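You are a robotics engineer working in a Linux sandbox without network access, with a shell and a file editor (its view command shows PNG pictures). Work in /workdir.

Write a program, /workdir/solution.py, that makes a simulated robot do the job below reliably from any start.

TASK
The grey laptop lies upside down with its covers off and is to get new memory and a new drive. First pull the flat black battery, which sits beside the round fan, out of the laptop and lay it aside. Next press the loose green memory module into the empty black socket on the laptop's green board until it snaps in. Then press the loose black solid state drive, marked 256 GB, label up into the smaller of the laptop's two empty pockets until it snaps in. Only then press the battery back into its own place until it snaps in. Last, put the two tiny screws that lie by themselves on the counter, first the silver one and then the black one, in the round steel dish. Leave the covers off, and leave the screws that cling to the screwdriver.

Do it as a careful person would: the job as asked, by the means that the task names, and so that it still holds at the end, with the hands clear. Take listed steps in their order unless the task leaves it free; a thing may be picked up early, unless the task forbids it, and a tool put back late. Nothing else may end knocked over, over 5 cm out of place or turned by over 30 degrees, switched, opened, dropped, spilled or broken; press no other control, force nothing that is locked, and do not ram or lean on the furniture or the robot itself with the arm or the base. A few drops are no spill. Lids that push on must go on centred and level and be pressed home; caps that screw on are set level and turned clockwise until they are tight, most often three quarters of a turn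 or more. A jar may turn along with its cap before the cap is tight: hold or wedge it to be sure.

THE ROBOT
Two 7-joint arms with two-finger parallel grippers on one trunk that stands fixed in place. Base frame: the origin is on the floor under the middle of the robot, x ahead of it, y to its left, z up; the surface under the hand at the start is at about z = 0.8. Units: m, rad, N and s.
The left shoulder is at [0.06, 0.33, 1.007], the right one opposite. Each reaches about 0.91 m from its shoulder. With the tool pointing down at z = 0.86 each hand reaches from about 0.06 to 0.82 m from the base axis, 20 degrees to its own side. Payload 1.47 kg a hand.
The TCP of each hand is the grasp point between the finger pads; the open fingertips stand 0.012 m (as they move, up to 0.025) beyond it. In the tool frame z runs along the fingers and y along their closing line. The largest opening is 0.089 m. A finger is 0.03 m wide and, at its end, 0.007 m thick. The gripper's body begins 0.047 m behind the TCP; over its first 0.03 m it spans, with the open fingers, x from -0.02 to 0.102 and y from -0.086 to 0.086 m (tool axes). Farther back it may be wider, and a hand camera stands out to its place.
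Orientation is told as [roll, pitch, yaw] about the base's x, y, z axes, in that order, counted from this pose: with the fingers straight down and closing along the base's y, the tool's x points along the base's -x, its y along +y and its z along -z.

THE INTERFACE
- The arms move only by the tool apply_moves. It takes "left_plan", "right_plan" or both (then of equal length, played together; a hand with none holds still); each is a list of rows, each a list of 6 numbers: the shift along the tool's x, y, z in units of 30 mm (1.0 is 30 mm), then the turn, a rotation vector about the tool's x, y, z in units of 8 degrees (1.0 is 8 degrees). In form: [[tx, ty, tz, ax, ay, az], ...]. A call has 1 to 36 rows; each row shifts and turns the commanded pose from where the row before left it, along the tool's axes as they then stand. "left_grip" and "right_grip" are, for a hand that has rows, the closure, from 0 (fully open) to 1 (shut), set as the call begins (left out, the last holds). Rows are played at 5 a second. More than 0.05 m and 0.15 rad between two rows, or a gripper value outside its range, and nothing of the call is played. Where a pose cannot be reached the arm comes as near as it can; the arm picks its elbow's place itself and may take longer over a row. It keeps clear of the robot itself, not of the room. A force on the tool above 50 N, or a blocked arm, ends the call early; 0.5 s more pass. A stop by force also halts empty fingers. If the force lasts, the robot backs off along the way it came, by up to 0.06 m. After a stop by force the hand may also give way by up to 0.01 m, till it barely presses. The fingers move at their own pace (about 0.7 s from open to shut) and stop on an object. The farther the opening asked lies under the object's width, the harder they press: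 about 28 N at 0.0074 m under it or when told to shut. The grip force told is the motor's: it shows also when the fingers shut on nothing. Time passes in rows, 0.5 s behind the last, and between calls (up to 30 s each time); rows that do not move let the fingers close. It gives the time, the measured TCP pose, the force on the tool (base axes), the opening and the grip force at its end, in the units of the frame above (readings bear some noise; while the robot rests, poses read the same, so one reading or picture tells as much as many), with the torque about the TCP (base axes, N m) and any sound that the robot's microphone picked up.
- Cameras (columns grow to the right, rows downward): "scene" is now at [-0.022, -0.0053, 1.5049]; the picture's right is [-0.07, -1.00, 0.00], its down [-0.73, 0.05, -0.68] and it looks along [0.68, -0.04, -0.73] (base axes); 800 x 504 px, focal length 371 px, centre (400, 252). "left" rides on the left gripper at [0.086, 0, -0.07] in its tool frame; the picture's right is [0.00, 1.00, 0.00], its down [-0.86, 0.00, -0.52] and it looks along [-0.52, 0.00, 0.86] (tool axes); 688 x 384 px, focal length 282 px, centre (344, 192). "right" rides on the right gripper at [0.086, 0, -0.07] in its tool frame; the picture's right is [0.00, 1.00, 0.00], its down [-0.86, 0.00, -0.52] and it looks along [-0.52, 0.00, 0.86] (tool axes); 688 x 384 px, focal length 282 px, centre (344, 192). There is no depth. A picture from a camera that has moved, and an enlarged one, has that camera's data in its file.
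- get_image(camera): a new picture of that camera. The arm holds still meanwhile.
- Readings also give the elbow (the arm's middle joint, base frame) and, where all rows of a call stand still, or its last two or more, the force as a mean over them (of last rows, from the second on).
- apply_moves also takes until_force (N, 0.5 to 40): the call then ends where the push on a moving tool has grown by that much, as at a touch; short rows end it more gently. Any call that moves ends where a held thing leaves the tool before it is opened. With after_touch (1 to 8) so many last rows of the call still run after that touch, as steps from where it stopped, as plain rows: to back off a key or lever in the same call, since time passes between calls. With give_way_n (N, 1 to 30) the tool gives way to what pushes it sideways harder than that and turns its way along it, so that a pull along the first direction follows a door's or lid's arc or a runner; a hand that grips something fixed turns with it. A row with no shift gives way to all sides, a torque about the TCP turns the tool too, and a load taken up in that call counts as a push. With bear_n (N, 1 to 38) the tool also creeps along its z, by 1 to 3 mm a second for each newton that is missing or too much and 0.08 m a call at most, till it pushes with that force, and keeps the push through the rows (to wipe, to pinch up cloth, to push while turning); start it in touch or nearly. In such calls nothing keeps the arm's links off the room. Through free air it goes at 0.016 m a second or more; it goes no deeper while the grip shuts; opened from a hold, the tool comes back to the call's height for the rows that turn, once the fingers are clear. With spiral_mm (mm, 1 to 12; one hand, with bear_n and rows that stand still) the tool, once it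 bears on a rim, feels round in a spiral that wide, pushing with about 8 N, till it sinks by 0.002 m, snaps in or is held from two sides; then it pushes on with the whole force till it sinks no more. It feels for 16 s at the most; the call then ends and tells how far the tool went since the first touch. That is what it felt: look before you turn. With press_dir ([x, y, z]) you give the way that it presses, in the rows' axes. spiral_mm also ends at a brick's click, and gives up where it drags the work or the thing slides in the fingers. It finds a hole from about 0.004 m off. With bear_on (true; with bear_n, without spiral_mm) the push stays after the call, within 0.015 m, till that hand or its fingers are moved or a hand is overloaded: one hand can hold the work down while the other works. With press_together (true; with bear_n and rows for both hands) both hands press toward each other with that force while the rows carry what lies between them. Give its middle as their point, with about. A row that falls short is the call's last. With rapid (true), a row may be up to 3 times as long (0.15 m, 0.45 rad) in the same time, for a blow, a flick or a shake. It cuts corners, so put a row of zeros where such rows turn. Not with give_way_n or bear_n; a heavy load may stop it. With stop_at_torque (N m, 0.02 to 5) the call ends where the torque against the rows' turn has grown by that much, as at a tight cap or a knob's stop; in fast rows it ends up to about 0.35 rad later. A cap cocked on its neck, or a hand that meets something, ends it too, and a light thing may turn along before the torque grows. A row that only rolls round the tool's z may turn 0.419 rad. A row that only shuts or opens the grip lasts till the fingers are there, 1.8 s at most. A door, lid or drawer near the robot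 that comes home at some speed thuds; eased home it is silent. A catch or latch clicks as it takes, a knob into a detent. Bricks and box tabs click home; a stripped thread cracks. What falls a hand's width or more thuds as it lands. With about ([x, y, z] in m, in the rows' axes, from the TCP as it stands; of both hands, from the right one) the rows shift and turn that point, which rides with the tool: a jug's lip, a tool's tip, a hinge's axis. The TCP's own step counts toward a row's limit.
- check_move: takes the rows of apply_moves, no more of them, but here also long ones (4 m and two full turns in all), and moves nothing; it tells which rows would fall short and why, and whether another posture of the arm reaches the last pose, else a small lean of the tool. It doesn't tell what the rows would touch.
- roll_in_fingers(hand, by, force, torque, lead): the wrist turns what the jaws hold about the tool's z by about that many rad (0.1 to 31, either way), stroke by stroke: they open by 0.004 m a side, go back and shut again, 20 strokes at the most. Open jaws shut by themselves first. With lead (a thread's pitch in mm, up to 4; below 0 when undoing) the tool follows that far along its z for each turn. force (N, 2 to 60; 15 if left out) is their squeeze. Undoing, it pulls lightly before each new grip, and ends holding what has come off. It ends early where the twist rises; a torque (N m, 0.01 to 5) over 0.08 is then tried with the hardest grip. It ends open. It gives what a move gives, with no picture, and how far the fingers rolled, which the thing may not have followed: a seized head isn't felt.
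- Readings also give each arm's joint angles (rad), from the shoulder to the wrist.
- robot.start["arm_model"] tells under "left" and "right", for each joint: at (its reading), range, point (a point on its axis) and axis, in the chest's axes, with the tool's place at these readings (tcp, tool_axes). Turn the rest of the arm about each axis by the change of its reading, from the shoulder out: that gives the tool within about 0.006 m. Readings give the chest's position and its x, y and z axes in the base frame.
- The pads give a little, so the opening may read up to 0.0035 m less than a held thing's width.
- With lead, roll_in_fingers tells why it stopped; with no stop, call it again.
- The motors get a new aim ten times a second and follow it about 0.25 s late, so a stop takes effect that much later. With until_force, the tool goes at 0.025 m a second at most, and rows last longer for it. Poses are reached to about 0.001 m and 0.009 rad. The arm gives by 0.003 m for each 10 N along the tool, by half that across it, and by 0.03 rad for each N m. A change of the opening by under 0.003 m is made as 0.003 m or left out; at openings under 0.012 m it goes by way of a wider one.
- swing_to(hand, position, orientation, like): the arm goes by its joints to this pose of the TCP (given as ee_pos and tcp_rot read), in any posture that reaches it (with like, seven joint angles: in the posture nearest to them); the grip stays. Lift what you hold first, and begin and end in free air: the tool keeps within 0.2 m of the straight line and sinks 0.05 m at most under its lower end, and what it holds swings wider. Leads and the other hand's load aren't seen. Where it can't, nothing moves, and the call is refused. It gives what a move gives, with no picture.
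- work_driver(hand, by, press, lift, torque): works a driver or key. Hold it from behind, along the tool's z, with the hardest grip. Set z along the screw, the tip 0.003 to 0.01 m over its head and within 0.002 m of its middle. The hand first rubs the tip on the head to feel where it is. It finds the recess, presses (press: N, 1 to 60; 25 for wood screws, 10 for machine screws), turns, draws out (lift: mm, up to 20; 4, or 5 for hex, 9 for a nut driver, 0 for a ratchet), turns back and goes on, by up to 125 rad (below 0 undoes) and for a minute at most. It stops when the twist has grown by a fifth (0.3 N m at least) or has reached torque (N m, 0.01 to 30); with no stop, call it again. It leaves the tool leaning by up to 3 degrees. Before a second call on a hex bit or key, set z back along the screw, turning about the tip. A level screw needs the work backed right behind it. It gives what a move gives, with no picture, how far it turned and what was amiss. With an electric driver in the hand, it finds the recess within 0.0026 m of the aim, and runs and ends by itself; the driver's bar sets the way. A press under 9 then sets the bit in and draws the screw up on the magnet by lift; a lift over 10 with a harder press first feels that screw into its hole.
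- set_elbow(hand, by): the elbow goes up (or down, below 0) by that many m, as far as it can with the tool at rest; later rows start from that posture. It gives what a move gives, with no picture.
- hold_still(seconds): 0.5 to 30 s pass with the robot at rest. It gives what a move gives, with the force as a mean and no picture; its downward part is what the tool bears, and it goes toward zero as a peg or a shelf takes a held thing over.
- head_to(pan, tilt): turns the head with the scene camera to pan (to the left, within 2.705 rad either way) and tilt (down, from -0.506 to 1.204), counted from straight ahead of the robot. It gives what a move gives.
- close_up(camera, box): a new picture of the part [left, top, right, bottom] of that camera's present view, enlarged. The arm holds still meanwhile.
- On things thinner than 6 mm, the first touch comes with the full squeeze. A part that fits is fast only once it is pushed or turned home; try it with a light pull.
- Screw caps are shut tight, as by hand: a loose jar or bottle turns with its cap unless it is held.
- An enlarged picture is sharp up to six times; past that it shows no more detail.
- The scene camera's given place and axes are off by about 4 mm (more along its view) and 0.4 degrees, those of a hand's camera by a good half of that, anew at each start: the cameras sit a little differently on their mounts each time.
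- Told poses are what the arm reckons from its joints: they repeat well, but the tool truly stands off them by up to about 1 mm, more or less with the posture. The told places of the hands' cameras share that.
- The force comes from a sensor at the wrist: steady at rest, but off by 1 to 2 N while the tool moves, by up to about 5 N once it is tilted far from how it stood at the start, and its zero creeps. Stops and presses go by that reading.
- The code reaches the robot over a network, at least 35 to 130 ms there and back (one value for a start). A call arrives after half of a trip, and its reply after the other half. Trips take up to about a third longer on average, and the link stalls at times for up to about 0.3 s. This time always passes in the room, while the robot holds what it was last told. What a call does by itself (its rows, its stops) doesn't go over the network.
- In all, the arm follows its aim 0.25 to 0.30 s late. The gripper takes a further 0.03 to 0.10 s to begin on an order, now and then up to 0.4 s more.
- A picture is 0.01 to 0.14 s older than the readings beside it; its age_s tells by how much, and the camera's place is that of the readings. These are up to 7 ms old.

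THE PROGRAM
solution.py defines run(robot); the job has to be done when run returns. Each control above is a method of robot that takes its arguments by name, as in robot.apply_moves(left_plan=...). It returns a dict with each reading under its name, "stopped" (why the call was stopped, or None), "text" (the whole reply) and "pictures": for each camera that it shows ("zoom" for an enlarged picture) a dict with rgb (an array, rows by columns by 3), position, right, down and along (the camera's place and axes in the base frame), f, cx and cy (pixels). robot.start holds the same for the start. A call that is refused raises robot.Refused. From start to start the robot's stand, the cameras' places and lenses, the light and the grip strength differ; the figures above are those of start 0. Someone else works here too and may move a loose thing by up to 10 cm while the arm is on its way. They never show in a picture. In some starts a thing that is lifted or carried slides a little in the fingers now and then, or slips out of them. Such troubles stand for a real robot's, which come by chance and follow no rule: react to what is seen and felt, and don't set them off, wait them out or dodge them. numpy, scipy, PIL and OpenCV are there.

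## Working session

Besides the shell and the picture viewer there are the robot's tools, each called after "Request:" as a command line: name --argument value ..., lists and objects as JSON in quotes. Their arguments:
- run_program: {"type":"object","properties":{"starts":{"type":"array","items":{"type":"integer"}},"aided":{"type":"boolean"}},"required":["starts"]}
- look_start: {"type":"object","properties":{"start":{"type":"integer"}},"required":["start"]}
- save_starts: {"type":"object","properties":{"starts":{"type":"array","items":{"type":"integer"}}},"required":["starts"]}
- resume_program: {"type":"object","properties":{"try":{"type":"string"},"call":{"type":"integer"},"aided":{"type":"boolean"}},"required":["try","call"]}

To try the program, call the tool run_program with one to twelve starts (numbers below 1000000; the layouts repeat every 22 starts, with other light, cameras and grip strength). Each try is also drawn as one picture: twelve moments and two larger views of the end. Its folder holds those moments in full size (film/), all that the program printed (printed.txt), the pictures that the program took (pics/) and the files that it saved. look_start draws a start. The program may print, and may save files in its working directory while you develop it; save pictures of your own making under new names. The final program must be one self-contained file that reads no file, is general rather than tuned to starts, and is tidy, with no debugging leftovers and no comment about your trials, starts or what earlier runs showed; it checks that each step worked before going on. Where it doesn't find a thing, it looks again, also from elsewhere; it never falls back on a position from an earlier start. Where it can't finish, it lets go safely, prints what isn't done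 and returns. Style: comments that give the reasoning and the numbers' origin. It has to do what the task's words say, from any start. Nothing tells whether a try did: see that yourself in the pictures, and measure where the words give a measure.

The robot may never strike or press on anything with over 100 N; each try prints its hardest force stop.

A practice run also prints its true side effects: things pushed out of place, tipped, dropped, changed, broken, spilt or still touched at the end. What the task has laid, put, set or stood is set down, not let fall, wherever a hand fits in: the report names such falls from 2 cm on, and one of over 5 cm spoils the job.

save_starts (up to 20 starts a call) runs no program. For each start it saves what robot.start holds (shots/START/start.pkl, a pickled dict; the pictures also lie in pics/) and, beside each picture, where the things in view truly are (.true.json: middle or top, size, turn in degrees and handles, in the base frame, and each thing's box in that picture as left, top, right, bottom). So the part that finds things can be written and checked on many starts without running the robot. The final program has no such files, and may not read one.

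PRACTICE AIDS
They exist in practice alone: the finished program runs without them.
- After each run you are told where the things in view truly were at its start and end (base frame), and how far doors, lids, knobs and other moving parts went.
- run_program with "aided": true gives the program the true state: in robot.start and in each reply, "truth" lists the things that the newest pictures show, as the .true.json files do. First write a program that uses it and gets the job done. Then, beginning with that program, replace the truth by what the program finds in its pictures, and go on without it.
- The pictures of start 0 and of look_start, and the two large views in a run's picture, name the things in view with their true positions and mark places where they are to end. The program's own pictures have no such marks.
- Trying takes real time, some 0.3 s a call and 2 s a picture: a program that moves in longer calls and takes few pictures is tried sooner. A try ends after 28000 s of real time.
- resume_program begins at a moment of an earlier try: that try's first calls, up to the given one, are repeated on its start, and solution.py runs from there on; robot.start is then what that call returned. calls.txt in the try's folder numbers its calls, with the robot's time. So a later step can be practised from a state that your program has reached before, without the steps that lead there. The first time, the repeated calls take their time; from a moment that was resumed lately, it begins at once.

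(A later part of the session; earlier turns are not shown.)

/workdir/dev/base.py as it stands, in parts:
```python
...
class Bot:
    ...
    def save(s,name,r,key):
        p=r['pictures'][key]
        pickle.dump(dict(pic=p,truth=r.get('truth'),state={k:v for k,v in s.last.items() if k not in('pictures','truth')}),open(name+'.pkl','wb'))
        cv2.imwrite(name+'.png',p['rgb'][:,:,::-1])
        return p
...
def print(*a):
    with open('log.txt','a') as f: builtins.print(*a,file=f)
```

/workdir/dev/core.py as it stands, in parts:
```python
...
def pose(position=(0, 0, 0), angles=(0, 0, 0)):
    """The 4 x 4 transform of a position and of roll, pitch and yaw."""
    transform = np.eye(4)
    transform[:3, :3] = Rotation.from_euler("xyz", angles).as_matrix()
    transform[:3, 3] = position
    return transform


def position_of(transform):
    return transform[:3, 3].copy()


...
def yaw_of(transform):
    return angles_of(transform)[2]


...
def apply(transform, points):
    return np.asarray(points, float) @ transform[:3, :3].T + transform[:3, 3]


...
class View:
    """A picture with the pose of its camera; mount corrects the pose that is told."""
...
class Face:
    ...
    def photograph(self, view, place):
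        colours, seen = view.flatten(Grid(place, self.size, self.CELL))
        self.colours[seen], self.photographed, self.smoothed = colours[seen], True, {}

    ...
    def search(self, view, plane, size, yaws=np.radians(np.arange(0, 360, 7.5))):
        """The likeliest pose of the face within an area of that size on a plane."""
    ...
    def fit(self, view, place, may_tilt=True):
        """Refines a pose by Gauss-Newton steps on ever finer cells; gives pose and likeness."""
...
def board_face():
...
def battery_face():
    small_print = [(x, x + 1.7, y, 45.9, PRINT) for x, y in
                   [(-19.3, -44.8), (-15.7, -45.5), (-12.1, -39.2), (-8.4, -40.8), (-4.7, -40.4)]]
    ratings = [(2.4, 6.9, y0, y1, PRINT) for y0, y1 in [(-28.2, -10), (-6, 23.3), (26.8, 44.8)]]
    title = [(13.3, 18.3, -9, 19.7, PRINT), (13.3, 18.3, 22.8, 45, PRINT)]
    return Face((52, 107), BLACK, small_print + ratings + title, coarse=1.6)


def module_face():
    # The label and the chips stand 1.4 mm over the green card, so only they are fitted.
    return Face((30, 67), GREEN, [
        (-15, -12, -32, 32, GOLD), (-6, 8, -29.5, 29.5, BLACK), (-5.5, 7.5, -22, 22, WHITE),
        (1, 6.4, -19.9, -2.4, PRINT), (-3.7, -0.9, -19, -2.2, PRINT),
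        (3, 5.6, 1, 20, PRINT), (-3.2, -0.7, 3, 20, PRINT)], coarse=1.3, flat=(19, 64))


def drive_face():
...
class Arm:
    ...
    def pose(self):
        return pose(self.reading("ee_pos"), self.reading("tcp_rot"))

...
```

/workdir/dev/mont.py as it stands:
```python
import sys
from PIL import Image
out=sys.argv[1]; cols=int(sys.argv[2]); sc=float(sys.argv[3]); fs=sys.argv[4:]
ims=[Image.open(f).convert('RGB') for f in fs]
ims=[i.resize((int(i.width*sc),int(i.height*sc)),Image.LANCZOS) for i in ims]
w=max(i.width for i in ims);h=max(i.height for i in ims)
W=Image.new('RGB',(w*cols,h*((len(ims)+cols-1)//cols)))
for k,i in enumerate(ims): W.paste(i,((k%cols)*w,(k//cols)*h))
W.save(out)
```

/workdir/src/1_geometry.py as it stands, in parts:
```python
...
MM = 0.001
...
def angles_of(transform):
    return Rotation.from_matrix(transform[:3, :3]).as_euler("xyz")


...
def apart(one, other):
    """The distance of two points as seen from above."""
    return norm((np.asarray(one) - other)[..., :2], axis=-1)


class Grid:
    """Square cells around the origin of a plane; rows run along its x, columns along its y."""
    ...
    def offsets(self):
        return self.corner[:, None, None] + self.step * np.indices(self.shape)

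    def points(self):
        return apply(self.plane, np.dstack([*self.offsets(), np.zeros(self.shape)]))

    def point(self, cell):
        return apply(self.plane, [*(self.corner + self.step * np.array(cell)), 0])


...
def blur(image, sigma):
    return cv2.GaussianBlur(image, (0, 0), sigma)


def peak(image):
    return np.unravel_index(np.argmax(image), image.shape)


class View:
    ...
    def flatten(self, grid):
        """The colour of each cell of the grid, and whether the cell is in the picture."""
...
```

Request:
run_program --starts '[100,101,102,103]'

```text
start 100: the program ran to its end; ended at 182 s after 159 calls; force stops 0; side effects: none; picture: runs/010_start100/film.png
truly, at the start (base frame, m): laptop middle [0.454, 0.027, 0.816], turned -85.0 degrees; steel parts dish middle [0.69, -0.07, 0.822], turned -90.0 degrees; eight gigabyte memory module middle [0.442, -0.252, 0.804], turned -99.0 degrees; cross-head screwdriver middle [0.371, -0.277, 0.81], turned -91.0 degrees; cooling fan middle [0.513, -0.102, 0.818], turned to -0.0 degrees (shut 0.0, open 360.0); swivel cap middle [0.369, -0.397, 0.81], turned to 0.0 degrees (shut 0.0, open 360.0); laptop battery middle [0.505, -0.011, 0.818], turned -85.0 degrees; laptop lid middle [0.453, 0.027, 0.805], turned to -0.0 degrees (shut 0.0, open 135.0); anti-slip mat middle [0.507, -0.489, 0.801], its own corners [[0.367, 0.073, 0.801], [0.349, -1.047, 0.801], [0.647, -1.051, 0.801], [0.665, 0.068, 0.801]], 100% lying open; solid state drive middle [0.49, 0.34, 0.803], turned -90.0 degrees
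truly, at the end (base frame, m): laptop middle [0.454, 0.027, 0.816], turned -85.0 degrees; laptop screw middle [0.431, 0.228, 0.803], turned -55.0 degrees; steel parts dish middle [0.69, -0.07, 0.822], turned -90.0 degrees; swivel cap middle [0.369, -0.397, 0.81], turned to 0.0 degrees (shut 0.0, open 360.0); anti-slip mat middle [0.507, -0.489, 0.801], its own corners [[0.367, 0.073, 0.801], [0.349, -1.047, 0.801], [0.647, -1.051, 0.801], [0.665, 0.068, 0.801]], 100% lying open; cross-head screwdriver middle [0.371, -0.277, 0.81], turned -91.0 degrees; solid state drive middle [0.49, 0.34, 0.803], turned -90.0 degrees; tester screwdriver middle [0.541, -0.723, 0.809], turned -91.0 degrees; eight gigabyte memory module middle [0.442, -0.252, 0.804], turned -99.0 degrees; cleaning cloth middle [0.592, 0.788, 0.801], its own corners [[0.474, 0.894, 0.801], [0.484, 0.677, 0.802], [0.704, 0.686, 0.802], [0.694, 0.903, 0.802]], 100% lying open
truly, parts that move: cooling fan turns from 0 (shut) to 360 (open) degrees: -0 at the start, -0 to -0 on the way, -0 at the end; swivel cap turns from 0 (shut) to 360 (open) degrees: 0 at the start, 0 to 0 on the way, 0 at the end; laptop lid turns from 0 (shut) to 135 (open) degrees: -0 at the start, -0 to -0 on the way, -0 at the end; disc tray slides from 0 (shut) to 115 (open) mm: 0 at the start, 0 to 0 on the way, 0 at the end

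start 101: the program ran to its end; ended at 171 s after 153 calls; force stops 0; side effects: none; picture: runs/010_start101/film.png
truly, at the start (base frame, m): laptop middle [0.504, 0.027, 0.816], turned -85.0 degrees; steel parts dish middle [0.74, -0.07, 0.822], turned -90.0 degrees; cross-head screwdriver middle [0.421, -0.277, 0.81], turned -91.0 degrees; eight gigabyte memory module middle [0.492, -0.252, 0.804], turned -99.0 degrees; cooling fan middle [0.563, -0.102, 0.818], turned to -0.0 degrees (shut 0.0, open 360.0); swivel cap middle [0.419, -0.397, 0.81], turned to 0.0 degrees (shut 0.0, open 360.0); laptop lid middle [0.503, 0.027, 0.805], turned to -0.0 degrees (shut 0.0, open 135.0); laptop battery middle [0.555, -0.011, 0.818], turned -85.0 degrees; solid state drive middle [0.54, 0.34, 0.803], turned -90.0 degrees
truly, at the end (base frame, m): laptop middle [0.504, 0.027, 0.816], turned -85.0 degrees; laptop screw middle [0.481, 0.228, 0.803], turned -55.0 degrees; steel parts dish middle [0.74, -0.07, 0.822], turned -90.0 degrees; swivel cap middle [0.419, -0.397, 0.81], turned to 0.0 degrees (shut 0.0, open 360.0); eject pin middle [0.448, 0.682, 0.8], turned -55.0 degrees; cross-head screwdriver middle [0.421, -0.277, 0.81], turned -91.0 degrees; anti-slip mat middle [0.557, -0.489, 0.801], its own corners [[0.417, 0.073, 0.801], [0.399, -1.047, 0.801], [0.697, -1.051, 0.801], [0.715, 0.068, 0.801]], 100% lying open; solid state drive middle [0.54, 0.34, 0.803], turned -90.0 degrees; tester screwdriver middle [0.591, -0.723, 0.809], turned -91.0 degrees; eight gigabyte memory module middle [0.492, -0.252, 0.804], turned -99.0 degrees
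truly, parts that move: cooling fan turns from 0 (shut) to 360 (open) degrees: -0 at the start, -0 to -0 on the way, -0 at the end; swivel cap turns from 0 (shut) to 360 (open) degrees: 0 at the start, 0 to 0 on the way, 0 at the end; laptop lid turns from 0 (shut) to 135 (open) degrees: -0 at the start, -0 to -0 on the way, -0 at the end; disc tray slides from 0 (shut) to 115 (open) mm: 0 at the start, 0 to 0 on the way, 0 at the end; middle left sliding door slides from 0 (shut) to 500 (open) mm: 0 at the start, 0 to 0 on the way, 0 at the end

start 102: the program ran to its end; ended at 179 s after 153 calls; force stops 0; side effects: none; picture: runs/010_start102/film.png
truly, at the start (base frame, m): laptop middle [0.504, -0.023, 0.816], turned -85.0 degrees; steel parts dish middle [0.74, -0.12, 0.822], turned -90.0 degrees; laptop lid middle [0.503, -0.023, 0.805], turned to -0.0 degrees (shut 0.0, open 135.0); laptop battery middle [0.555, -0.061, 0.818], turned -85.0 degrees; cooling fan middle [0.563, -0.152, 0.818], turned to -0.0 degrees (shut 0.0, open 360.0); solid state drive middle [0.54, 0.29, 0.803], turned -90.0 degrees; eight gigabyte memory module middle [0.492, -0.302, 0.804], turned -99.0 degrees; cross-head screwdriver middle [0.421, -0.327, 0.81], turned -91.0 degrees; swivel cap middle [0.419, -0.447, 0.81], turned to 0.0 degrees (shut 0.0, open 360.0)
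truly, at the end (base frame, m): laptop middle [0.504, -0.023, 0.816], turned -85.0 degrees; laptop screw middle [0.481, 0.178, 0.803], turned -55.0 degrees; steel parts dish middle [0.74, -0.12, 0.822], turned -90.0 degrees; swivel cap middle [0.419, -0.447, 0.81], turned to 0.0 degrees (shut 0.0, open 360.0); cross-head screwdriver middle [0.421, -0.327, 0.81], turned -91.0 degrees; anti-slip mat middle [0.557, -0.539, 0.801], its own corners [[0.417, 0.023, 0.801], [0.399, -1.097, 0.801], [0.697, -1.101, 0.801], [0.715, 0.018, 0.801]], 100% lying open; eight gigabyte memory module middle [0.492, -0.302, 0.804], turned -99.0 degrees; solid state drive middle [0.54, 0.29, 0.803], turned -90.0 degrees; tester screwdriver middle [0.591, -0.773, 0.809], turned -92.0 degrees; cleaning cloth middle [0.642, 0.738, 0.801], its own corners [[0.524, 0.844, 0.801], [0.534, 0.627, 0.802], [0.754, 0.636, 0.802], [0.744, 0.853, 0.802]], 100% lying open
truly, parts that move: laptop lid turns from 0 (shut) to 135 (open) degrees: -0 at the start, -0 to -0 on the way, -0 at the end; cooling fan turns from 0 (shut) to 360 (open) degrees: -0 at the start, -0 to -0 on the way, -0 at the end; swivel cap turns from 0 (shut) to 360 (open) degrees: 0 at the start, 0 to 0 on the way, 0 at the end; kitchen scale tare button slides from 0 (shut) to 2 (open) mm: -0 at the start, -0 to -0 on the way, -0 at the end; disc tray slides from 0 (shut) to 115 (open) mm: 0 at the start, 0 to 0 on the way, 0 at the end; middle left sliding door slides from 0 (shut) to 500 (open) mm: 0 at the start, 0 to 0 on the way, 0 at the end

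start 103: the program ran to its end; ended at 165 s after 158 calls; force stops 0; side effects: none; picture: runs/010_start103/film.png
truly, at the start (base frame, m): laptop middle [0.454, 0.027, 0.816], turned -85.0 degrees; steel parts dish middle [0.69, -0.07, 0.822], turned -90.0 degrees; solid state drive middle [0.49, 0.34, 0.803], turned -90.0 degrees; cooling fan middle [0.513, -0.102, 0.818], turned to -0.0 degrees (shut 0.0, open 360.0); eight gigabyte memory module middle [0.442, -0.252, 0.804], turned -99.0 degrees; cross-head screwdriver middle [0.371, -0.277, 0.81], turned -91.0 degrees; laptop lid middle [0.453, 0.027, 0.805], turned to -0.0 degrees (shut 0.0, open 135.0); laptop battery middle [0.505, -0.011, 0.818], turned -85.0 degrees; swivel cap middle [0.369, -0.397, 0.81], turned to 0.0 degrees (shut 0.0, open 360.0)
truly, at the end (base frame, m): laptop middle [0.454, 0.027, 0.816], turned -85.0 degrees; laptop screw middle [0.431, 0.228, 0.803], turned -55.0 degrees; steel parts dish middle [0.69, -0.07, 0.822], turned -90.0 degrees; swivel cap middle [0.369, -0.397, 0.81], turned to 0.0 degrees (shut 0.0, open 360.0); anti-slip mat middle [0.507, -0.489, 0.801], its own corners [[0.367, 0.073, 0.801], [0.349, -1.047, 0.801], [0.647, -1.051, 0.801], [0.665, 0.068, 0.801]], 100% lying open; cross-head screwdriver middle [0.371, -0.277, 0.81], turned -91.0 degrees; solid state drive middle [0.49, 0.34, 0.803], turned -90.0 degrees; tester screwdriver middle [0.541, -0.723, 0.809], turned -91.0 degrees; eight gigabyte memory module middle [0.442, -0.252, 0.804], turned -99.0 degrees; cleaning cloth middle [0.592, 0.788, 0.801], its own corners [[0.474, 0.894, 0.801], [0.484, 0.677, 0.802], [0.704, 0.686, 0.802], [0.694, 0.903, 0.802]],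 100% lying open
truly, parts that move: cooling fan turns from 0 (shut) to 360 (open) degrees: -0 at the start, -0 to -0 on the way, -0 at the end; laptop lid turns from 0 (shut) to 135 (open) degrees: -0 at the start, -0 to -0 on the way, -0 at the end; swivel cap turns from 0 (shut) to 360 (open) degrees: 0 at the start, 0 to 0 on the way, 0 at the end; disc tray slides from 0 (shut) to 115 (open) mm: 0 at the start, 0 to 0 on the way, 0 at the end
```

```bash
cd /workdir && grep -v close_up runs/010_start102/log.txt | cut -c1-140 | head -30; grep stretch runs/010_start102/log.txt | awk '{print $2}' | sort -n | tail -4; cat > dev/t3.py <<'E'
from core import *
import pickle,time,sys
np.set_printoptions(precision=2,suppress=True,linewidth=170)
def load(f):
    def mk(d):
        if isinstance(d,dict) and 'told' in d:
            v=View.__new__(View);v.__dict__.update(d);return v
        if isinstance(d,list): return [mk(x) for x in d]
        return d
    return mk(pickle.load(open(f,'rb')))
OFF={100:(0,0),101:(.05,0),102:(.05,-.05),103:(0,0)}
def solve(S,g,free=False):
    C=np.array([[x,y,0] for x in(-.045,.045) for y in(-.06,.06)])
    def mis(x):
        m,p=pose(x[:3],x[3:6]),g@pose(x[6:9],(0,0,x[9]));e=[]
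        for told,rel in S:
            a=apply(rel,C);b=apply(inv(told@m)@p,C*(1+x[10]))
            e.append(((a/a[:,2:]-b/b[:,2:])[:,:2]*a[:,2:]).ravel()/0.0005)
        return np.r_[np.concatenate(e),x[:6]/[.003,.003,.006,.004,.004,.004],x[10]/(0.02 if free else 1e-5)]
    r=least_squares(mis,np.zeros(11),x_scale=1e-3);x=r.x
    return pose(x[:3],x[3:6]),g@pose(x[6:9],(0,0,x[9])),x,np.sqrt((r.fun[:-7]**2).mean())*.5
if __name__=='__main__':
  for k in OFF:
    f=board_face();g=pose((.416+OFF[k][0],-.046+OFF[k][1],.815),(0,0,.087))
    for h in('right','left'):
        vs=load(f'/workdir/runs/010_start{k}/cal_{h}.pkl')
        if h=='right':
            g,s=f.fit(vs[0],f.search(vs[0],g,.04,[0]),False);f.photograph(vs[0],g);print('sketch',s)
        S=[];sc=[]
        for v in vs:
            p,s=f.fit(v,f.search(v,g,.04,[0]));S.append((v.told,inv(v.camera)@p));sc.append(s)
        print(k,h,np.array(sc))
        for use,free in[(range(9),True),([0,2,3,4,6,7],False),(range(9),False)]:
            m,p,x,rms=solve([S[i] for i in use],g,free)
            print('   ',x[:6]*1000,(position_of(p)-[*OFF[k],0])*1000,'yaw %.2f scale %.2f%% rms %.2f'%(np.degrees(yaw_of(p)),x[10]*100,rms))
        np.save(f'/workdir/runs/010_start{k}/mount_{h}.npy',m)
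E
cd dev && python3 t3.py
```

```text
  #1 l n25 t5.7 [299.5 550.8 999. ] [   0.3    0.1 -179.7] F [0.1, 0.0, 0.0] w 88.8 q7 -0.538   
  #2 r n25 t11.4 [ 299.6 -550.   999.5] [  0.1  -0.1 179.7] F [0.0, 0.1, 0.2] w 88.8 q7 -0.48   
  #3 head_to {'pan': 0, 'tilt': 0.95} 
    fit 130 [ 464.1 -104.1  812.2] [0.  0.  4.8] 0.55
stretch 0.4757867173981451 -0.5818128854871327 [ 399.8 -111.7  924.4] [   0.    16.  -172.5]
  #5 r n12 t17.6 [ 400.2 -112.3  925.3] [  -0.1   16.3 -172.7] F [-0.1, 0.0, 0.0] w 88.8 q7 0.468   
    fit 130 [466.3 -96.4 813. ] [0.  0.  4.8] 0.34
stretch 0.6188562630265961 -0.6452874238785329 [ 403.8 -101.2 1062.4] [   0.    16.  -175.2]
  #7 r n4 t20.6 [ 403.1 -100.6 1062. ] [   0.1   15.9 -174.8] F [-0.4, 0.0, -0.1] w 88.8 q7 0.468   
stretch 0.781122951894316 1.7017065746958577 [ 527.2 -196.5  896.5] [ -0.   44.7 -58.4]
  #9 r n17 t24.9 [ 527.3 -196.3  897. ] [  0.   44.9 -58.3] F [-0.1, -0.1, -0.3] w 88.8 q7 -2.52   
stretch 0.6894465396656723 1.4741402434016653 [ 469.8 -103.   956.7] [  0.   -6.9 -58.4]
  #11 r n7 t27.1 [ 470.2 -102.3  956.2] [  0.2  -7.2 -58.8] F [-0.3, -0.2, -0.3] w 88.8 q7 -1.489   
stretch 0.7255867386568893 -0.5874528806358401 [459.  -96.5 956.7] [   0.    -6.9 -175.2]
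  #13 r n16 t31.1 [458.8 -96.3 956.8] [  -0.2   -6.9 -175.3] F [0.0, 0.2, 0.0] w 88.8 q7 0.368   
stretch 0.2750777241218155 -0.7170019611762499 [ 349.6 -105.7  896.5] [   0.    44.7 -175.2]
  #15 r n7 t33.3 [ 349.4 -106.4  896.9] [  -0.4   44.8 -175.2] F [-0.6, 0.1, 0.2] w 88.8 q7 1.916   
stretch 0.7823826303492922 -1.984339092680889 [411.4   7.  896.5] [  0.   44.7 118.2]
  #17 r n9 t36.7 [411.3   6.1 896.3] [  0.6  45.  118.8] F [-0.4, 0.3, 0.1] w 88.8 q7 2.417   
stretch 0.6908570513831278 -1.7572298630871677 [463.3 -89.7 956.7] [  0.   -6.9 118.2]
  #19 r n7 t38.9 [463.1 -88.7 956.8] [ -0.2  -7.1 118.2] F [-0.4, 0.4, 0.0] w 88.8 q7 1.496   
stretch 0.6558862094613199 -1.8344519998412725 [446.  -57.6 887.5] [  0.    0.  118.2]
  #21 r n2 t40.1 [446.7 -58.7 887.3] [  0.2   0.1 117.9] F [0.0, 0.0, 0.0] w 88.8 q7 1.709   
stretch 0.5352204701208839 -0.8102299754408548 [ 343.6 -105.9 1029.4] [  0.  16. 180.]
  #23 r n9 t42.9 [ 342.8 -106.  1029. ] [ -0.2  16.1 180. ] F [-0.4, 0.2, 0.1] w 88.8 q7 0.827   
stretch 0.6231149717611663 -0.6702370175237728 [ 443.6 -105.9 1029.4] [  0.  16. 180.]
  #25 r n3 t45.1 [ 443.2 -105.4 1029.5] [  -0.1   16.  -180. ] F [-0.3, 0.0, -0.2] w 88.8 q7 0.693   
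stretch 0.7331547285897045 -0.5754699173291264 [ 543.6 -105.9 1029.4] [  0.  16. 180.]
  #27 r n3 t46.5 [ 544.6 -106.1 1029.2] [   0.1   15.9 -180. ] F [-0.3, -0.2, -0.2] w 88.8 q7 0.555   
stretch 0.8573766360628741 -0.5081736572834608 [ 643.6 -105.9 1029.4] [  0.  16. 180.]
0.9654128272304429
0.9770577659660254
0.9941940717710055
1.0054411302990656
sketch 0.35232385993003845
100 right [1.   0.94 0.82 0.79 0.81 0.73 0.75 0.86 0.91]
    [-0.57 -0.48  0.08  2.5  -4.71 -2.13] [415.77 -46.15 814.65] yaw 4.82 scale 0.10% rms 0.21
    [-1.15 -1.07  0.2   0.07 -1.97 -1.41] [415.82 -46.09 814.76] yaw 4.82 scale 0.00% rms 0.20
    [-0.56 -0.54  0.28  2.47 -4.72 -2.13] [415.77 -46.15 814.66] yaw 4.82 scale 0.00% rms 0.21
100 left [0.96 0.92 0.72 0.77 0.81 0.72 0.72 0.78 0.82]
    [ 3.54  1.54 -2.71  1.94  0.55 -0.66] [415.58 -46.44 815.2 ] yaw 4.97 scale -0.15% rms 0.18
    [ 3.46  1.62 -2.99  1.82  0.8  -0.01] [415.58 -46.48 815.21] yaw 4.91 scale -0.00% rms 0.19
    [ 3.56  1.64 -3.02  1.99  0.52 -0.65] [415.58 -46.44 815.2 ] yaw 4.97 scale -0.00% rms 0.18
sketch 0.3476599454879761
101 right [1.   0.9  0.79 0.76 0.77 0.71 0.74 0.84 0.88]
    [ 0.79 -0.13 -3.81 -1.32  3.54  4.02] [416.55 -45.85 815.11] yaw 4.71 scale 0.35% rms 0.27
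    [ 1.45 -0.18 -3.07 -0.7   1.04  2.35] [416.57 -45.83 815.22] yaw 4.75 scale -0.00% rms 0.29
    [ 0.79 -0.35 -3.11 -1.45  3.52  4.02] [416.55 -45.84 815.1 ] yaw 4.71 scale 0.00% rms 0.28
101 left [0.94 0.91 0.75 0.76 0.78 0.71 0.72 0.79 0.84]
    [-0.56  0.05  2.28  0.99 -0.45  0.63] [416.6  -45.81 815.54] yaw 4.89 scale 0.53% rms 0.18
    [-0.36 -0.17  3.4   1.5  -1.13 -0.12] [416.6  -45.81 815.5 ] yaw 4.90 scale 0.00% rms 0.20
    [-0.56 -0.27  3.31  0.85 -0.46  0.57] [416.6  -45.8  815.53] yaw 4.89 scale 0.00% rms 0.19
sketch 0.3410893380641937
102 right [0.99 0.91 0.8  0.76 0.78 0.7  0.75 0.85 0.89]
    [-0.84  1.31 -2.41  0.97 -0.13  0.08] [415.91 -45.69 814.94] yaw 4.79 scale 0.23% rms 0.21
    [-0.62  0.98 -1.95 -0.13 -1.07 -0.09] [415.97 -45.73 815.02] yaw 4.76 scale -0.00% rms 0.22
    [-0.84  1.17 -1.96  0.9  -0.14  0.09] [415.91 -45.69 814.94] yaw 4.79 scale 0.00% rms 0.21
102 left [0.93 0.9  0.74 0.75 0.78 0.69 0.72 0.78 0.81]
    [ 1.91  0.26  2.8   0.03 -3.82 -0.94] [415.74 -45.6  815.23] yaw 5.48 scale 0.01% rms 0.22
    [ 1.16  0.2   2.87 -0.3  -1.05 -0.03] [415.68 -45.6  815.15] yaw 5.46 scale 0.00% rms 0.21
    [ 1.91  0.25  2.82  0.03 -3.82 -0.94] [415.74 -45.6  815.23] yaw 5.48 scale 0.00% rms 0.22
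sketch 0.3419283628463745
103 right [1.   0.94 0.83 0.8  0.83 0.73 0.77 0.88 0.93]
    [-0.92 -1.25 -0.7   4.32  2.37 -1.71] [415.74 -45.03 815.48] yaw 4.93 scale 0.10% rms 0.22
    [-0.66 -1.5  -0.53  3.51  0.78 -0.92] [415.78 -45.08 815.58] yaw 4.85 scale -0.00% rms 0.21
    [-0.92 -1.31 -0.49  4.28  2.36 -1.71] [415.74 -45.03 815.48] yaw 4.93 scale 0.00% rms 0.22
103 left [0.97 0.94 0.75 0.8  0.82 0.73 0.75 0.79 0.82]
    [ 0.89  0.3   0.59 -0.18  4.48  3.59] [415.55 -45.43 815.41] yaw 4.94 scale -0.22% rms 0.23
    [ 1.28  0.24 -0.05 -1.33  2.87  2.04] [415.55 -45.35 815.5 ] yaw 5.00 scale 0.00% rms 0.21
    [ 0.9   0.44  0.16 -0.11  4.45  3.6 ] [415.55 -45.43 815.41] yaw 4.94 scale -0.00% rms 0.23
```

```bash
cd /workdir/dev && cat > t4.py <<'E'
from t3 import *
def views(k,kind):
    out=[]
    for h in('right','left'):
        m=np.load(f'/workdir/runs/010_start{k}/mount_{h}.npy')
        for v in load(f'/workdir/runs/010_start{k}/{kind}_{h}.pkl'): v.camera=v.told@m;out.append(v)
    return out
if __name__=='__main__':
    k=102;vs=views(k,'sweep')
    g=Grid(pose((.58,-.02,.803)),np.array([.56,1.4]),.001)
    F=[v.flatten(g) for v in vs];n=sum(s.astype(int) for c,s in F)
    A=np.stack([np.where(s[...,None],c,np.nan).astype(np.float16) for c,s in F]);A.sort(0)
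    med=np.take_along_axis(A,np.broadcast_to((np.maximum(n-1,0)//2)[None,...,None],(1,*n.shape,3)),0)[0]
    cv2.imwrite('/tmp/a.png',np.nan_to_num(med).astype(np.uint8)[...,::-1]);print(np.bincount(n.ravel()))
    rows=[]
    for k in OFF:
        vs=views(k,'close');r=[]
        for i,p in [(0,(.57,-.24)),(1,(.57,-.24)),(2,(.57,-.24)),(7,(.431,.228)),(8,(.431,.228)),(9,(.431,.228))]:
            r.append(vs[i].flatten(Grid(pose((*np.add(p,OFF[k]),.803)),.03,.00015))[0])
        rows.append(np.hstack(r))
    cv2.imwrite('/tmp/b.png',np.vstack(rows)[...,::-1])
E
python3 t4.py
```

```text
[     0  25662 148114 104734 190394  75430 183681  16681  16078  24065][ WARN:0@3.301] global loadsave.cpp:1063 imwrite_ Unsupported depth image for selected encoder is fallbacked to CV_8U.
```

View /tmp/a.png

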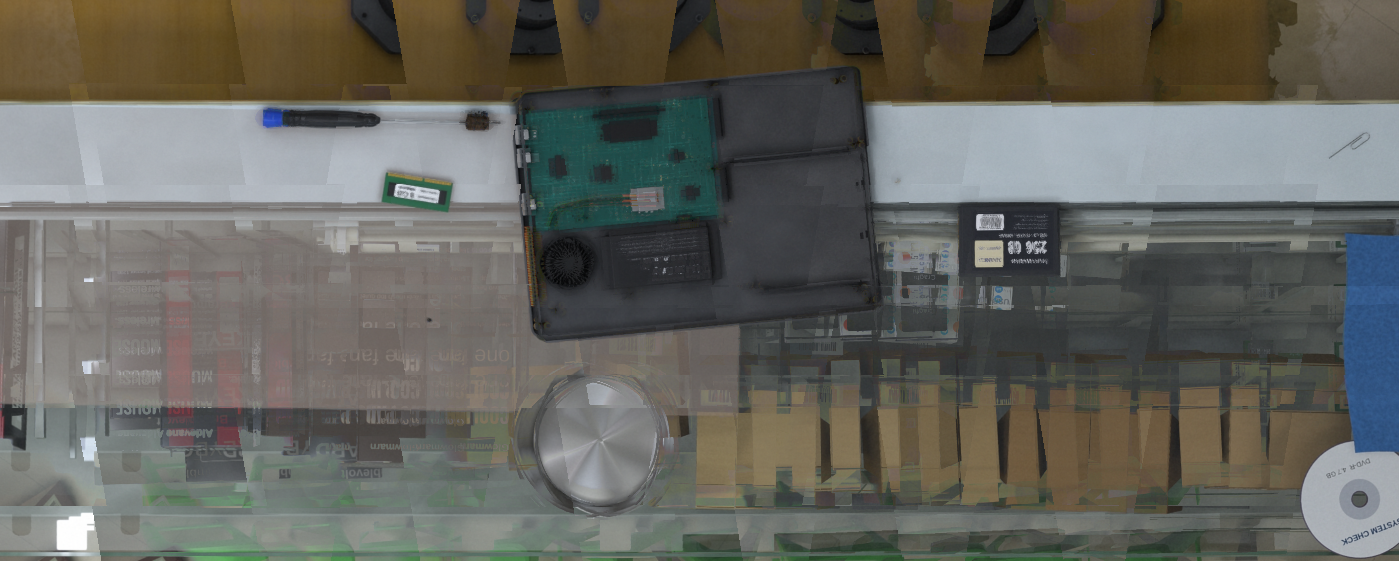

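View /tmp/b.png

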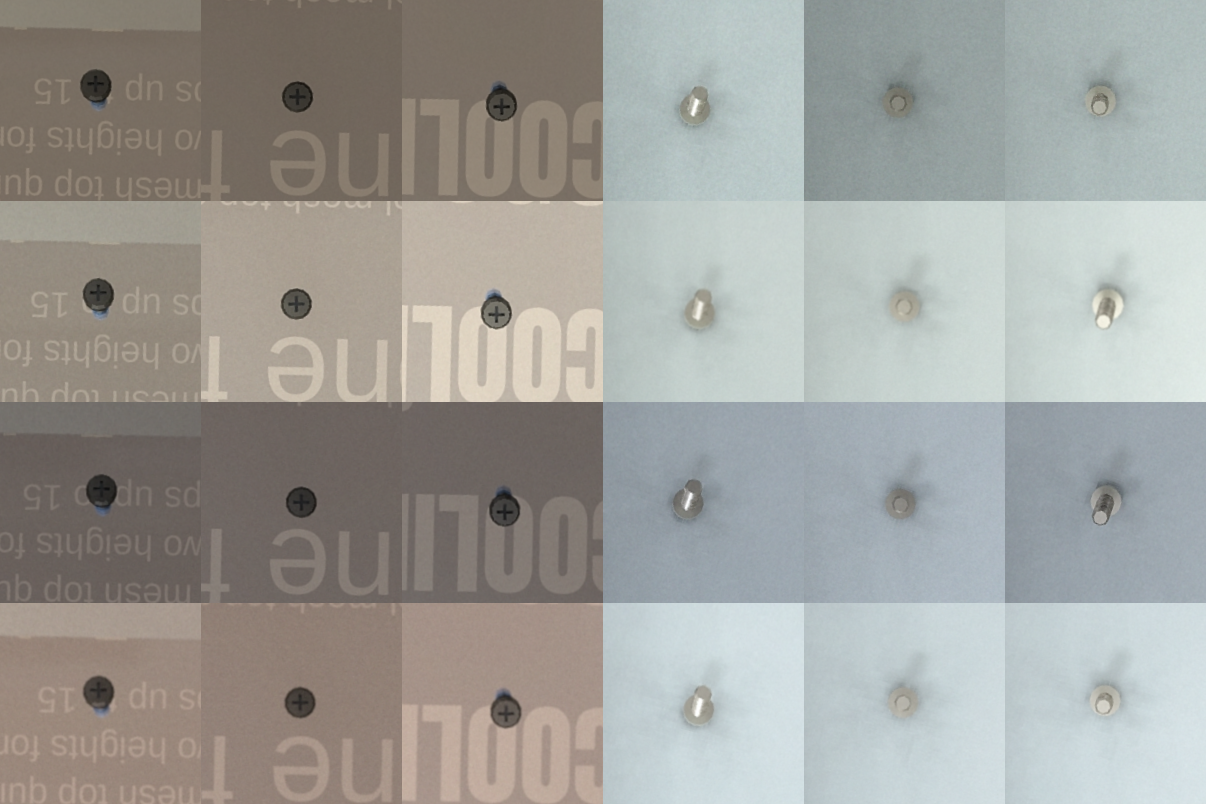

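```bash
cd /workdir/dev && cat > t5.py <<'E'
from t4 import *
def tones(c): return cv2.cvtColor(c, cv2.COLOR_RGB2YCrCb)*np.float32([1,2,2])
def disc(r): r=int(round(r));return cv2.getStructuringElement(cv2.MORPH_ELLIPSE,(2*r+1,2*r+1))
def tensor(c,s1,s2):
    gx,gy=np.gradient(blur(tones(c),s1),axis=(0,1))
    return [blur(np.einsum('ijk,ijk->ij',a,b),s2) for a,b in((gx,gx),(gx,gy),(gy,gy))]
def specks(views,grid):
    least=np.full(grid.shape,np.inf,np.float32);n=np.zeros(grid.shape,int);k=MM/grid.step
    for v in views:
        c,s=v.flatten(grid);s=cv2.erode(np.uint8(s),disc(5*k))>0
        xx,xy,yy=tensor(c,0.5*k,2*k)
        e=np.sqrt(np.maximum(xx+yy-np.hypot(xx-yy,2*xy),0))*k
        least[s]=np.minimum(least,e)[s];n+=s
    return np.where(n>=3,least,0),n
if __name__=='__main__':
  out=[]
  for k in OFF:
    t=time.time();vs=views(k,'sweep');o=np.array([*OFF[k],0])
    g=Grid(pose((.55,.03,.803)+o),np.array([.45,1.2]),.0008)
    e,n=specks(vs,g);P=g.points()-o
    q=apply(inv(pose((.454,.027,0),(0,0,.087))),P);lap=(abs(q[...,0])<.129)&(abs(q[...,1])<.178)|(apart(P,[.69,-.07,0])<.078)
    e[lap]=0
    ring=disc(20);ring[10:-10,10:-10]-=disc(10)
    ar=cv2.dilate(e,ring);sc=e/(ar+0.5);r=[]
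    out.append(cv2.resize(np.clip(e*50,0,255).astype(np.uint8),None,fx=.8,fy=.8,interpolation=cv2.INTER_AREA))
    for i in range(8):
        c=peak(sc);r.append(f"({P[c][0]*1000:.0f},{P[c][1]*1000:.0f}) {sc[c]:.1f}/{e[c]:.1f} n{n[c]}");cv2.circle(sc,c[::-1],20,0,-1)
    print(k,'%.0fs'%(time.time()-t),*r,sep=' | ')
  cv2.imwrite('/tmp/a.png',np.vstack(out[:2]))
E
python3 t5.py
```

```text
100 | 4s | (570,-240) 6.4/16.7 n6 | (670,-255) 4.6/8.0 n5 | (431,226) 4.2/10.0 n5 | (663,-159) 3.0/5.8 n4 | (658,-477) 3.0/13.6 n4 | (372,-292) 2.4/16.0 n4 | (653,-561) 2.3/4.5 n4 | (449,207) 2.2/8.3 n7
101 | 5s | (571,-240) 6.5/19.2 n6 | (431,228) 4.5/9.3 n5 | (672,-254) 4.0/10.0 n5 | (664,-157) 3.6/8.1 n4 | (665,11) 3.1/5.9 n4 | (660,-420) 2.6/11.1 n5 | (526,288) 2.6/9.2 n6 | (655,-562) 2.4/5.0 n4
102 | 5s | (570,-240) 5.7/14.5 n6 | (670,-253) 4.4/8.3 n5 | (431,228) 4.2/9.6 n5 | (657,-476) 4.0/13.4 n4 | (663,-157) 3.7/6.8 n4 | (525,288) 3.0/8.9 n6 | (452,206) 2.9/9.8 n4 | (357,203) 2.5/7.5 n4
103 | 4s | (569,-240) 5.8/15.3 n6 | (431,228) 4.5/10.3 n5 | (670,-253) 4.2/10.0 n5 | (524,288) 3.4/10.4 n6 | (657,-476) 3.3/13.2 n4 | (663,-157) 2.7/6.3 n4 | (660,-421) 2.5/10.7 n5 | (652,-560) 2.3/4.6 n4
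```

View /tmp/a.png

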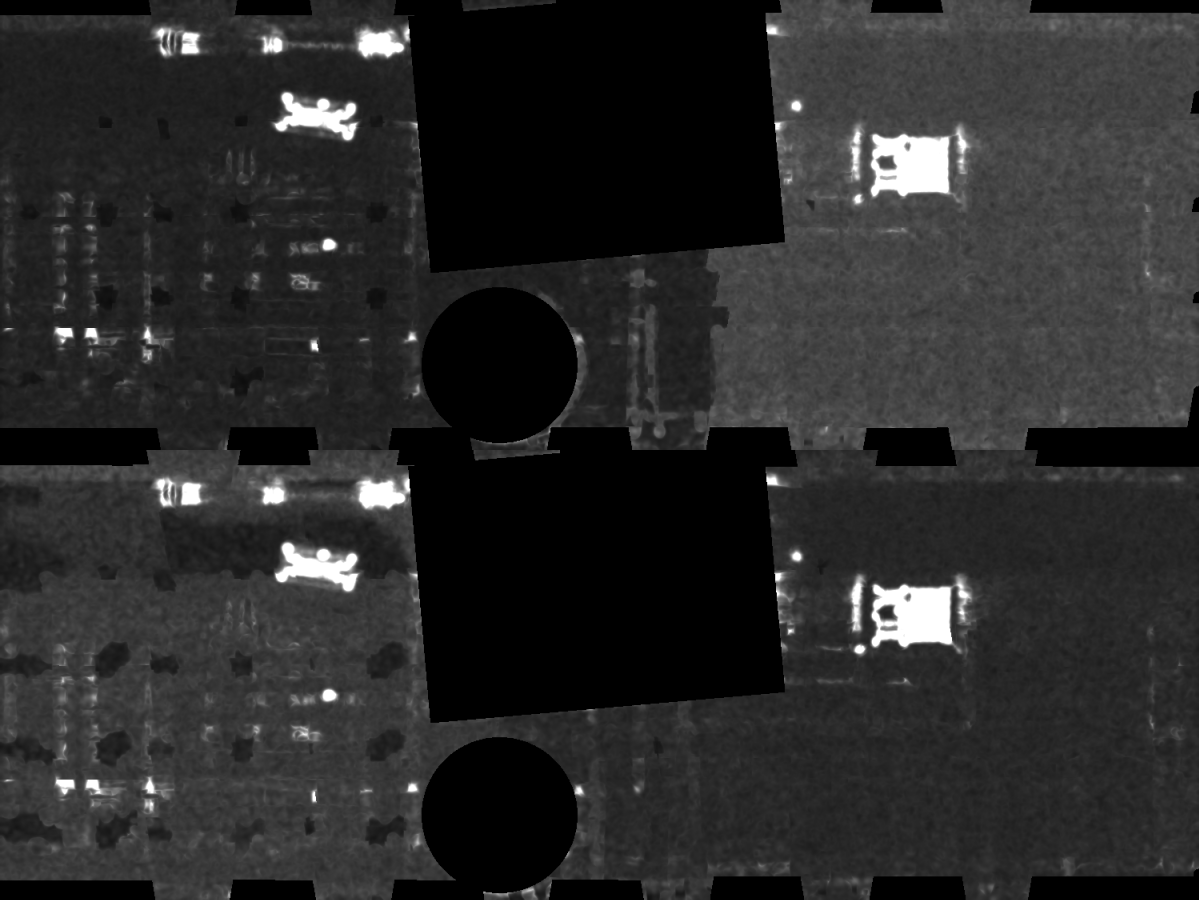

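```bash
cd /workdir/dev && cat > t6.py <<'E'
from t5 import *
def lone(views,p):
    g=Grid(pose(p),.044,.0004);t=np.zeros(3)
    far=norm(g.offsets(),axis=0)>.007
    for v in views:
        c,s=v.flatten(g);t+=[a[far&s].mean() for a in tensor(c,1,1)]
    g=Grid(pose(p,(0,0,.5*np.arctan2(2*t[1],t[0]-t[2]))),.044,.0004)
    E=[];C=[]
    for v in views:
        c=tones(v.flatten(g)[0]);C.append(c[...,0]);c=blur(c,1);d=c-np.median(c,1,keepdims=True)
        gx,gy=np.gradient(d,axis=(0,1))
        E.append(np.sqrt(blur((gx**2+gy**2).sum(2),3)))
    e=np.min(E,0);O=g.offsets()
    c=peak(blur(e,3)*(norm(O,axis=0)<.006));r=norm(O-O[:,c[0],c[1]][:,None,None],axis=0)
    return g.point(c),e[r<.002].mean(),e[(r>.008)&(r<.016)].max(),np.median([x[r<.0018].mean() for x in C]),e
def rim(view,g,R=.073):
    c,s=view.flatten(g);xx,xy,yy=tensor(c,.8,.8);w=(cv2.erode(np.uint8(s),disc(3))>0)/(xx+yy+9)
    x,y=Grid(pose(),2*R+.01,g.step).offsets();r=np.hypot(x,y)+1e-9;k=np.exp(-.5*((r-R)/g.step)**2);k/=k.sum()
    return cv2.filter2D((xx-yy)*w,-1,k*(x*x-y*y)/r**2,borderType=0)+cv2.filter2D(2*xy*w,-1,k*2*x*y/r**2,borderType=0)
if __name__=='__main__':
  out=[]
  for k in OFF:
    vs=views(k,'close');o=np.array([*OFF[k],0]);row=[]
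    for V,p in((vs[:3],(.57,-.24,.803)),(vs[7:10],(.431,.228,.803))):
        q,a,b,l,e=lone(V,o+p);print(k,(q-o)*1000,'core %.1f ring %.1f lum %.0f'%(a,b,l));row.append(cv2.resize(e*30,(221,221)))
    for v in vs[3:6]:
        g=Grid(pose(o+(.69,-.07,.843)),.22,.001);s=rim(v,g);c=peak(s);row.append(v.flatten(g)[0].mean(2))
        print('   dish',(g.point(c)-o)*1000,'%.2f'%s[c],[round(float(rim(v,g,R).max()),2) for R in(.070,.071,.072,.073,.074,.075)])
    out.append(np.hstack(row))
    g=Grid(pose(o+(.6,0,.843)),np.array([.7,1.4]),.002)
    for V in(views(k,'sweep'),[load(f'/workdir/runs/010_start{k}/scene.pkl')]):
        s=sum(np.maximum(rim(v,g),0)**2 for v in V);c=peak(s);b=s[c];cv2.circle(s,c[::-1],30,0,-1);print('   wide',(g.point(c)-o)*1000,'%.2f next %.2f'%(b,s.max()))
  cv2.imwrite('/tmp/a.png',np.clip(np.vstack(out[:2]),0,255).astype(np.uint8))
E
python3 t6.py
```

```text
100 [ 568.8  -239.96  803.  ] core 10.0 ring 2.5 lum 55
100 [430.19 227.21 803.  ] core 4.9 ring 1.3 lum 144
   dish [690. -71. 843.] 0.66 [0.65, 0.69, 0.69, 0.66, 0.65, 0.59]
   dish [690. -70. 843.] 0.77 [0.66, 0.72, 0.76, 0.77, 0.76, 0.67]
   dish [689. -70. 843.] 0.85 [0.82, 0.82, 0.84, 0.85, 0.82, 0.75]
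   wide [690. -70. 843.] 1.05 next 0.19
   wide [680. -74. 843.] 0.64 next 0.22
101 [ 569.98 -240.4   803.  ] core 14.1 ring 2.6 lum 77
101 [431.02 228.8  803.  ] core 5.7 ring 1.5 lum 170
   dish [690. -71. 843.] 0.64 [0.64, 0.66, 0.66, 0.64, 0.63, 0.58]
   dish [690. -70. 843.] 0.80 [0.66, 0.73, 0.77, 0.8, 0.79, 0.71]
   dish [690. -71. 843.] 0.85 [0.81, 0.83, 0.84, 0.85, 0.84, 0.78]
   wide [692. -70. 843.] 1.09 next 0.21
   wide [662. -68. 843.] 0.66 next 0.16
102 [ 569.67 -239.17  803.  ] core 9.8 ring 2.3 lum 56
102 [430.19 227.21 803.  ] core 6.6 ring 1.2 lum 127
   dish [690. -71. 843.] 0.62 [0.6, 0.63, 0.64, 0.62, 0.63, 0.6]
   dish [690. -70. 843.] 0.77 [0.6, 0.67, 0.73, 0.77, 0.77, 0.69]
   dish [690. -71. 843.] 0.81 [0.75, 0.77, 0.78, 0.81, 0.81, 0.76]
   wide [690. -70. 843.] 1.04 next 0.19
   wide [680. -80. 843.] 0.61 next 0.27
103 [ 569.62 -239.58  803.  ] core 12.6 ring 2.5 lum 80
103 [430.21 228.41 803.  ] core 5.7 ring 1.5 lum 176
   dish [689. -71. 843.] 0.71 [0.69, 0.73, 0.72, 0.71, 0.71, 0.68]
   dish [690. -70. 843.] 0.77 [0.58, 0.65, 0.72, 0.77, 0.79, 0.74]
   dish [690. -70. 843.] 0.83 [0.79, 0.81, 0.81, 0.83, 0.84, 0.79]
   wide [690. -70. 843.] 1.08 next 0.22
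   wide [684. -72. 843.] 0.64 next 0.15
```

View /tmp/a.png

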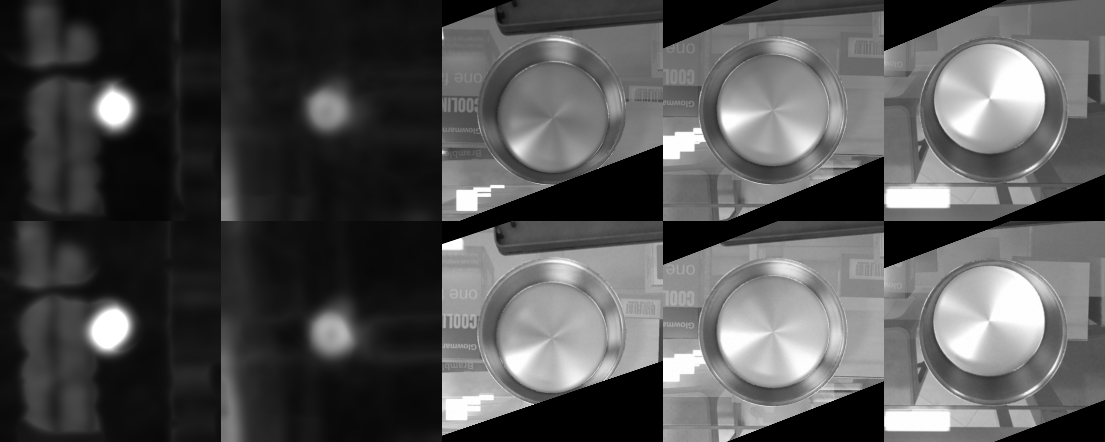

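```bash
cd /workdir/dev && cat > t7.py <<'E'
from t4 import *
fx=np.load('fix0.npy');M=pose(fx[:3],fx[3:6])
def ld(n,m=M,hb=np.inf): return View(pickle.load(open(f'/workdir/runs/{n}.pkl','rb'))['pic'],m,hb)
def fmt(T): return f"{position_of(T)*1000} {np.degrees(angles_of(T))}"
for k in OFF:
    o=np.array([*OFF[k],0]);vs=views(k,'close')
    d=drive_face();p,s=d.fit(vs[10],pose(o+(.49,.34,.807)),False);print('drive',fmt(pose(-o)@p),s);d.photograph(vs[10],p)
    m=module_face();p,s=m.fit(vs[6],pose(o+(.442,-.252,.806),(0,0,-.157)),False);print('mod',fmt(pose(-o)@p),s);m.photograph(vs[6],p)
b=board_face();v=views(k,'cal')[0];g,s=b.fit(v,pose(o+(.416,-.046,.815),(0,0,.087)),False);b.photograph(v,g)
for n,f,c in[('006_start0/end0',m,(.384,-.04,.821)),('006_start0/end1',d,(.37,.104,.82)),('006_start0/end2',battery_face(),(.508,-.011,.822)),('003_start0/r_bat_z',battery_face(),(.506,-.011,.822))]:
    v=ld(n);B,s1=b.fit(v,g,False);P,s2=f.fit(v,pose(c,(0,0,.09)),False);print(n,fmt(B),'%.2f %.2f'%(s1,s2),fmt(inv(B)@P))
import glob
for n,f,yw in[('006_start0/ramheld',m,0),('006_start0/ramover',m,0),('006_start0/ssdover',d,-np.pi/2),('005_start0/held1',battery_face(),np.pi/2)]:
    D=pickle.load(open(f'/workdir/runs/{n}.pkl','rb'));h='left' if 'ssd' in n else 'right';H=pose(D['state'][h+'_ee_pos'],D['state'][h+'_tcp_rot'])
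    v=ld(n,M if h=='right' else np.eye(4));q=H@pose((0,0,-.016),(0,0,yw));P,s=f.fit(v,f.search(v,q,.03,[0]));print(n,v.focal,fmt(inv(H)@P),s)
E
python3 t7.py; cd ..; python3 dev/mont.py /tmp/a.png 2 1 runs/006_start0/{ramover,ssdover,ssdin,end1}.png runs/005_start0/held1.png runs/009_start1/sc.png
```

```text
drive [490.32 339.59 804.62] [0.   0.   0.22] 0.7681035995483398
mod [ 441.25 -252.49  805.98] [ 0.   0.  -9.1] 0.921429455280304
drive [490.91 340.54 805.02] [0.   0.   0.15] 0.8038163781166077
mod [ 442.43 -252.32  806.03] [ 0.    0.   -9.22] 0.9251426458358765
drive [490.38 340.03 804.95] [0.   0.   0.82] 0.7697082161903381
mod [ 441.85 -252.25  806.25] [ 0.   0.  -9.1] 0.9199497103691101
drive [490.23 339.94 804.64] [0.   0.   0.12] 0.7861779928207397
mod [ 441.77 -251.81  807.16] [ 0.    0.   -9.13] 0.9255302548408508
006_start0/end0 [417.68 -46.7  814.37] [0.   0.   5.58] 0.67 0.98 [-33.43   9.12   6.51] [ 0.    0.   -0.18]
006_start0/end1 [415.96 -45.36 815.69] [0.   0.   4.96] 0.00 0.97 [-34.22 153.24   1.27] [0.  0.  1.4]
006_start0/end2 [415.96 -45.36 815.69] [0.   0.   4.96] 0.00 0.78 [94.81 25.65  6.87] [ 0.    0.   -0.04]
003_start0/r_bat_z [415.96 -45.36 815.69] [0.   0.   4.96] 0.00 0.77 [92.8  25.21  6.43] [0.   0.   0.14]
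006_start0/ramheld 281.9 [ -3.69  -0.04 -16.4 ] [-0.09 -0.1  -0.2 ] 0.9282877445220947
006_start0/ramover 281.9 [ -3.59   0.03 -15.87] [0.09 0.09 0.06] 0.8860211968421936
006_start0/ssdover 281.9 [  5.31  -3.34 -21.15] [  0.17  -0.14 -89.85] 0.9367353320121765
005_start0/held1 281.9 [  0.25   0.04 -16.03] [ 0.16  0.59 90.26] 0.8019635677337646
```

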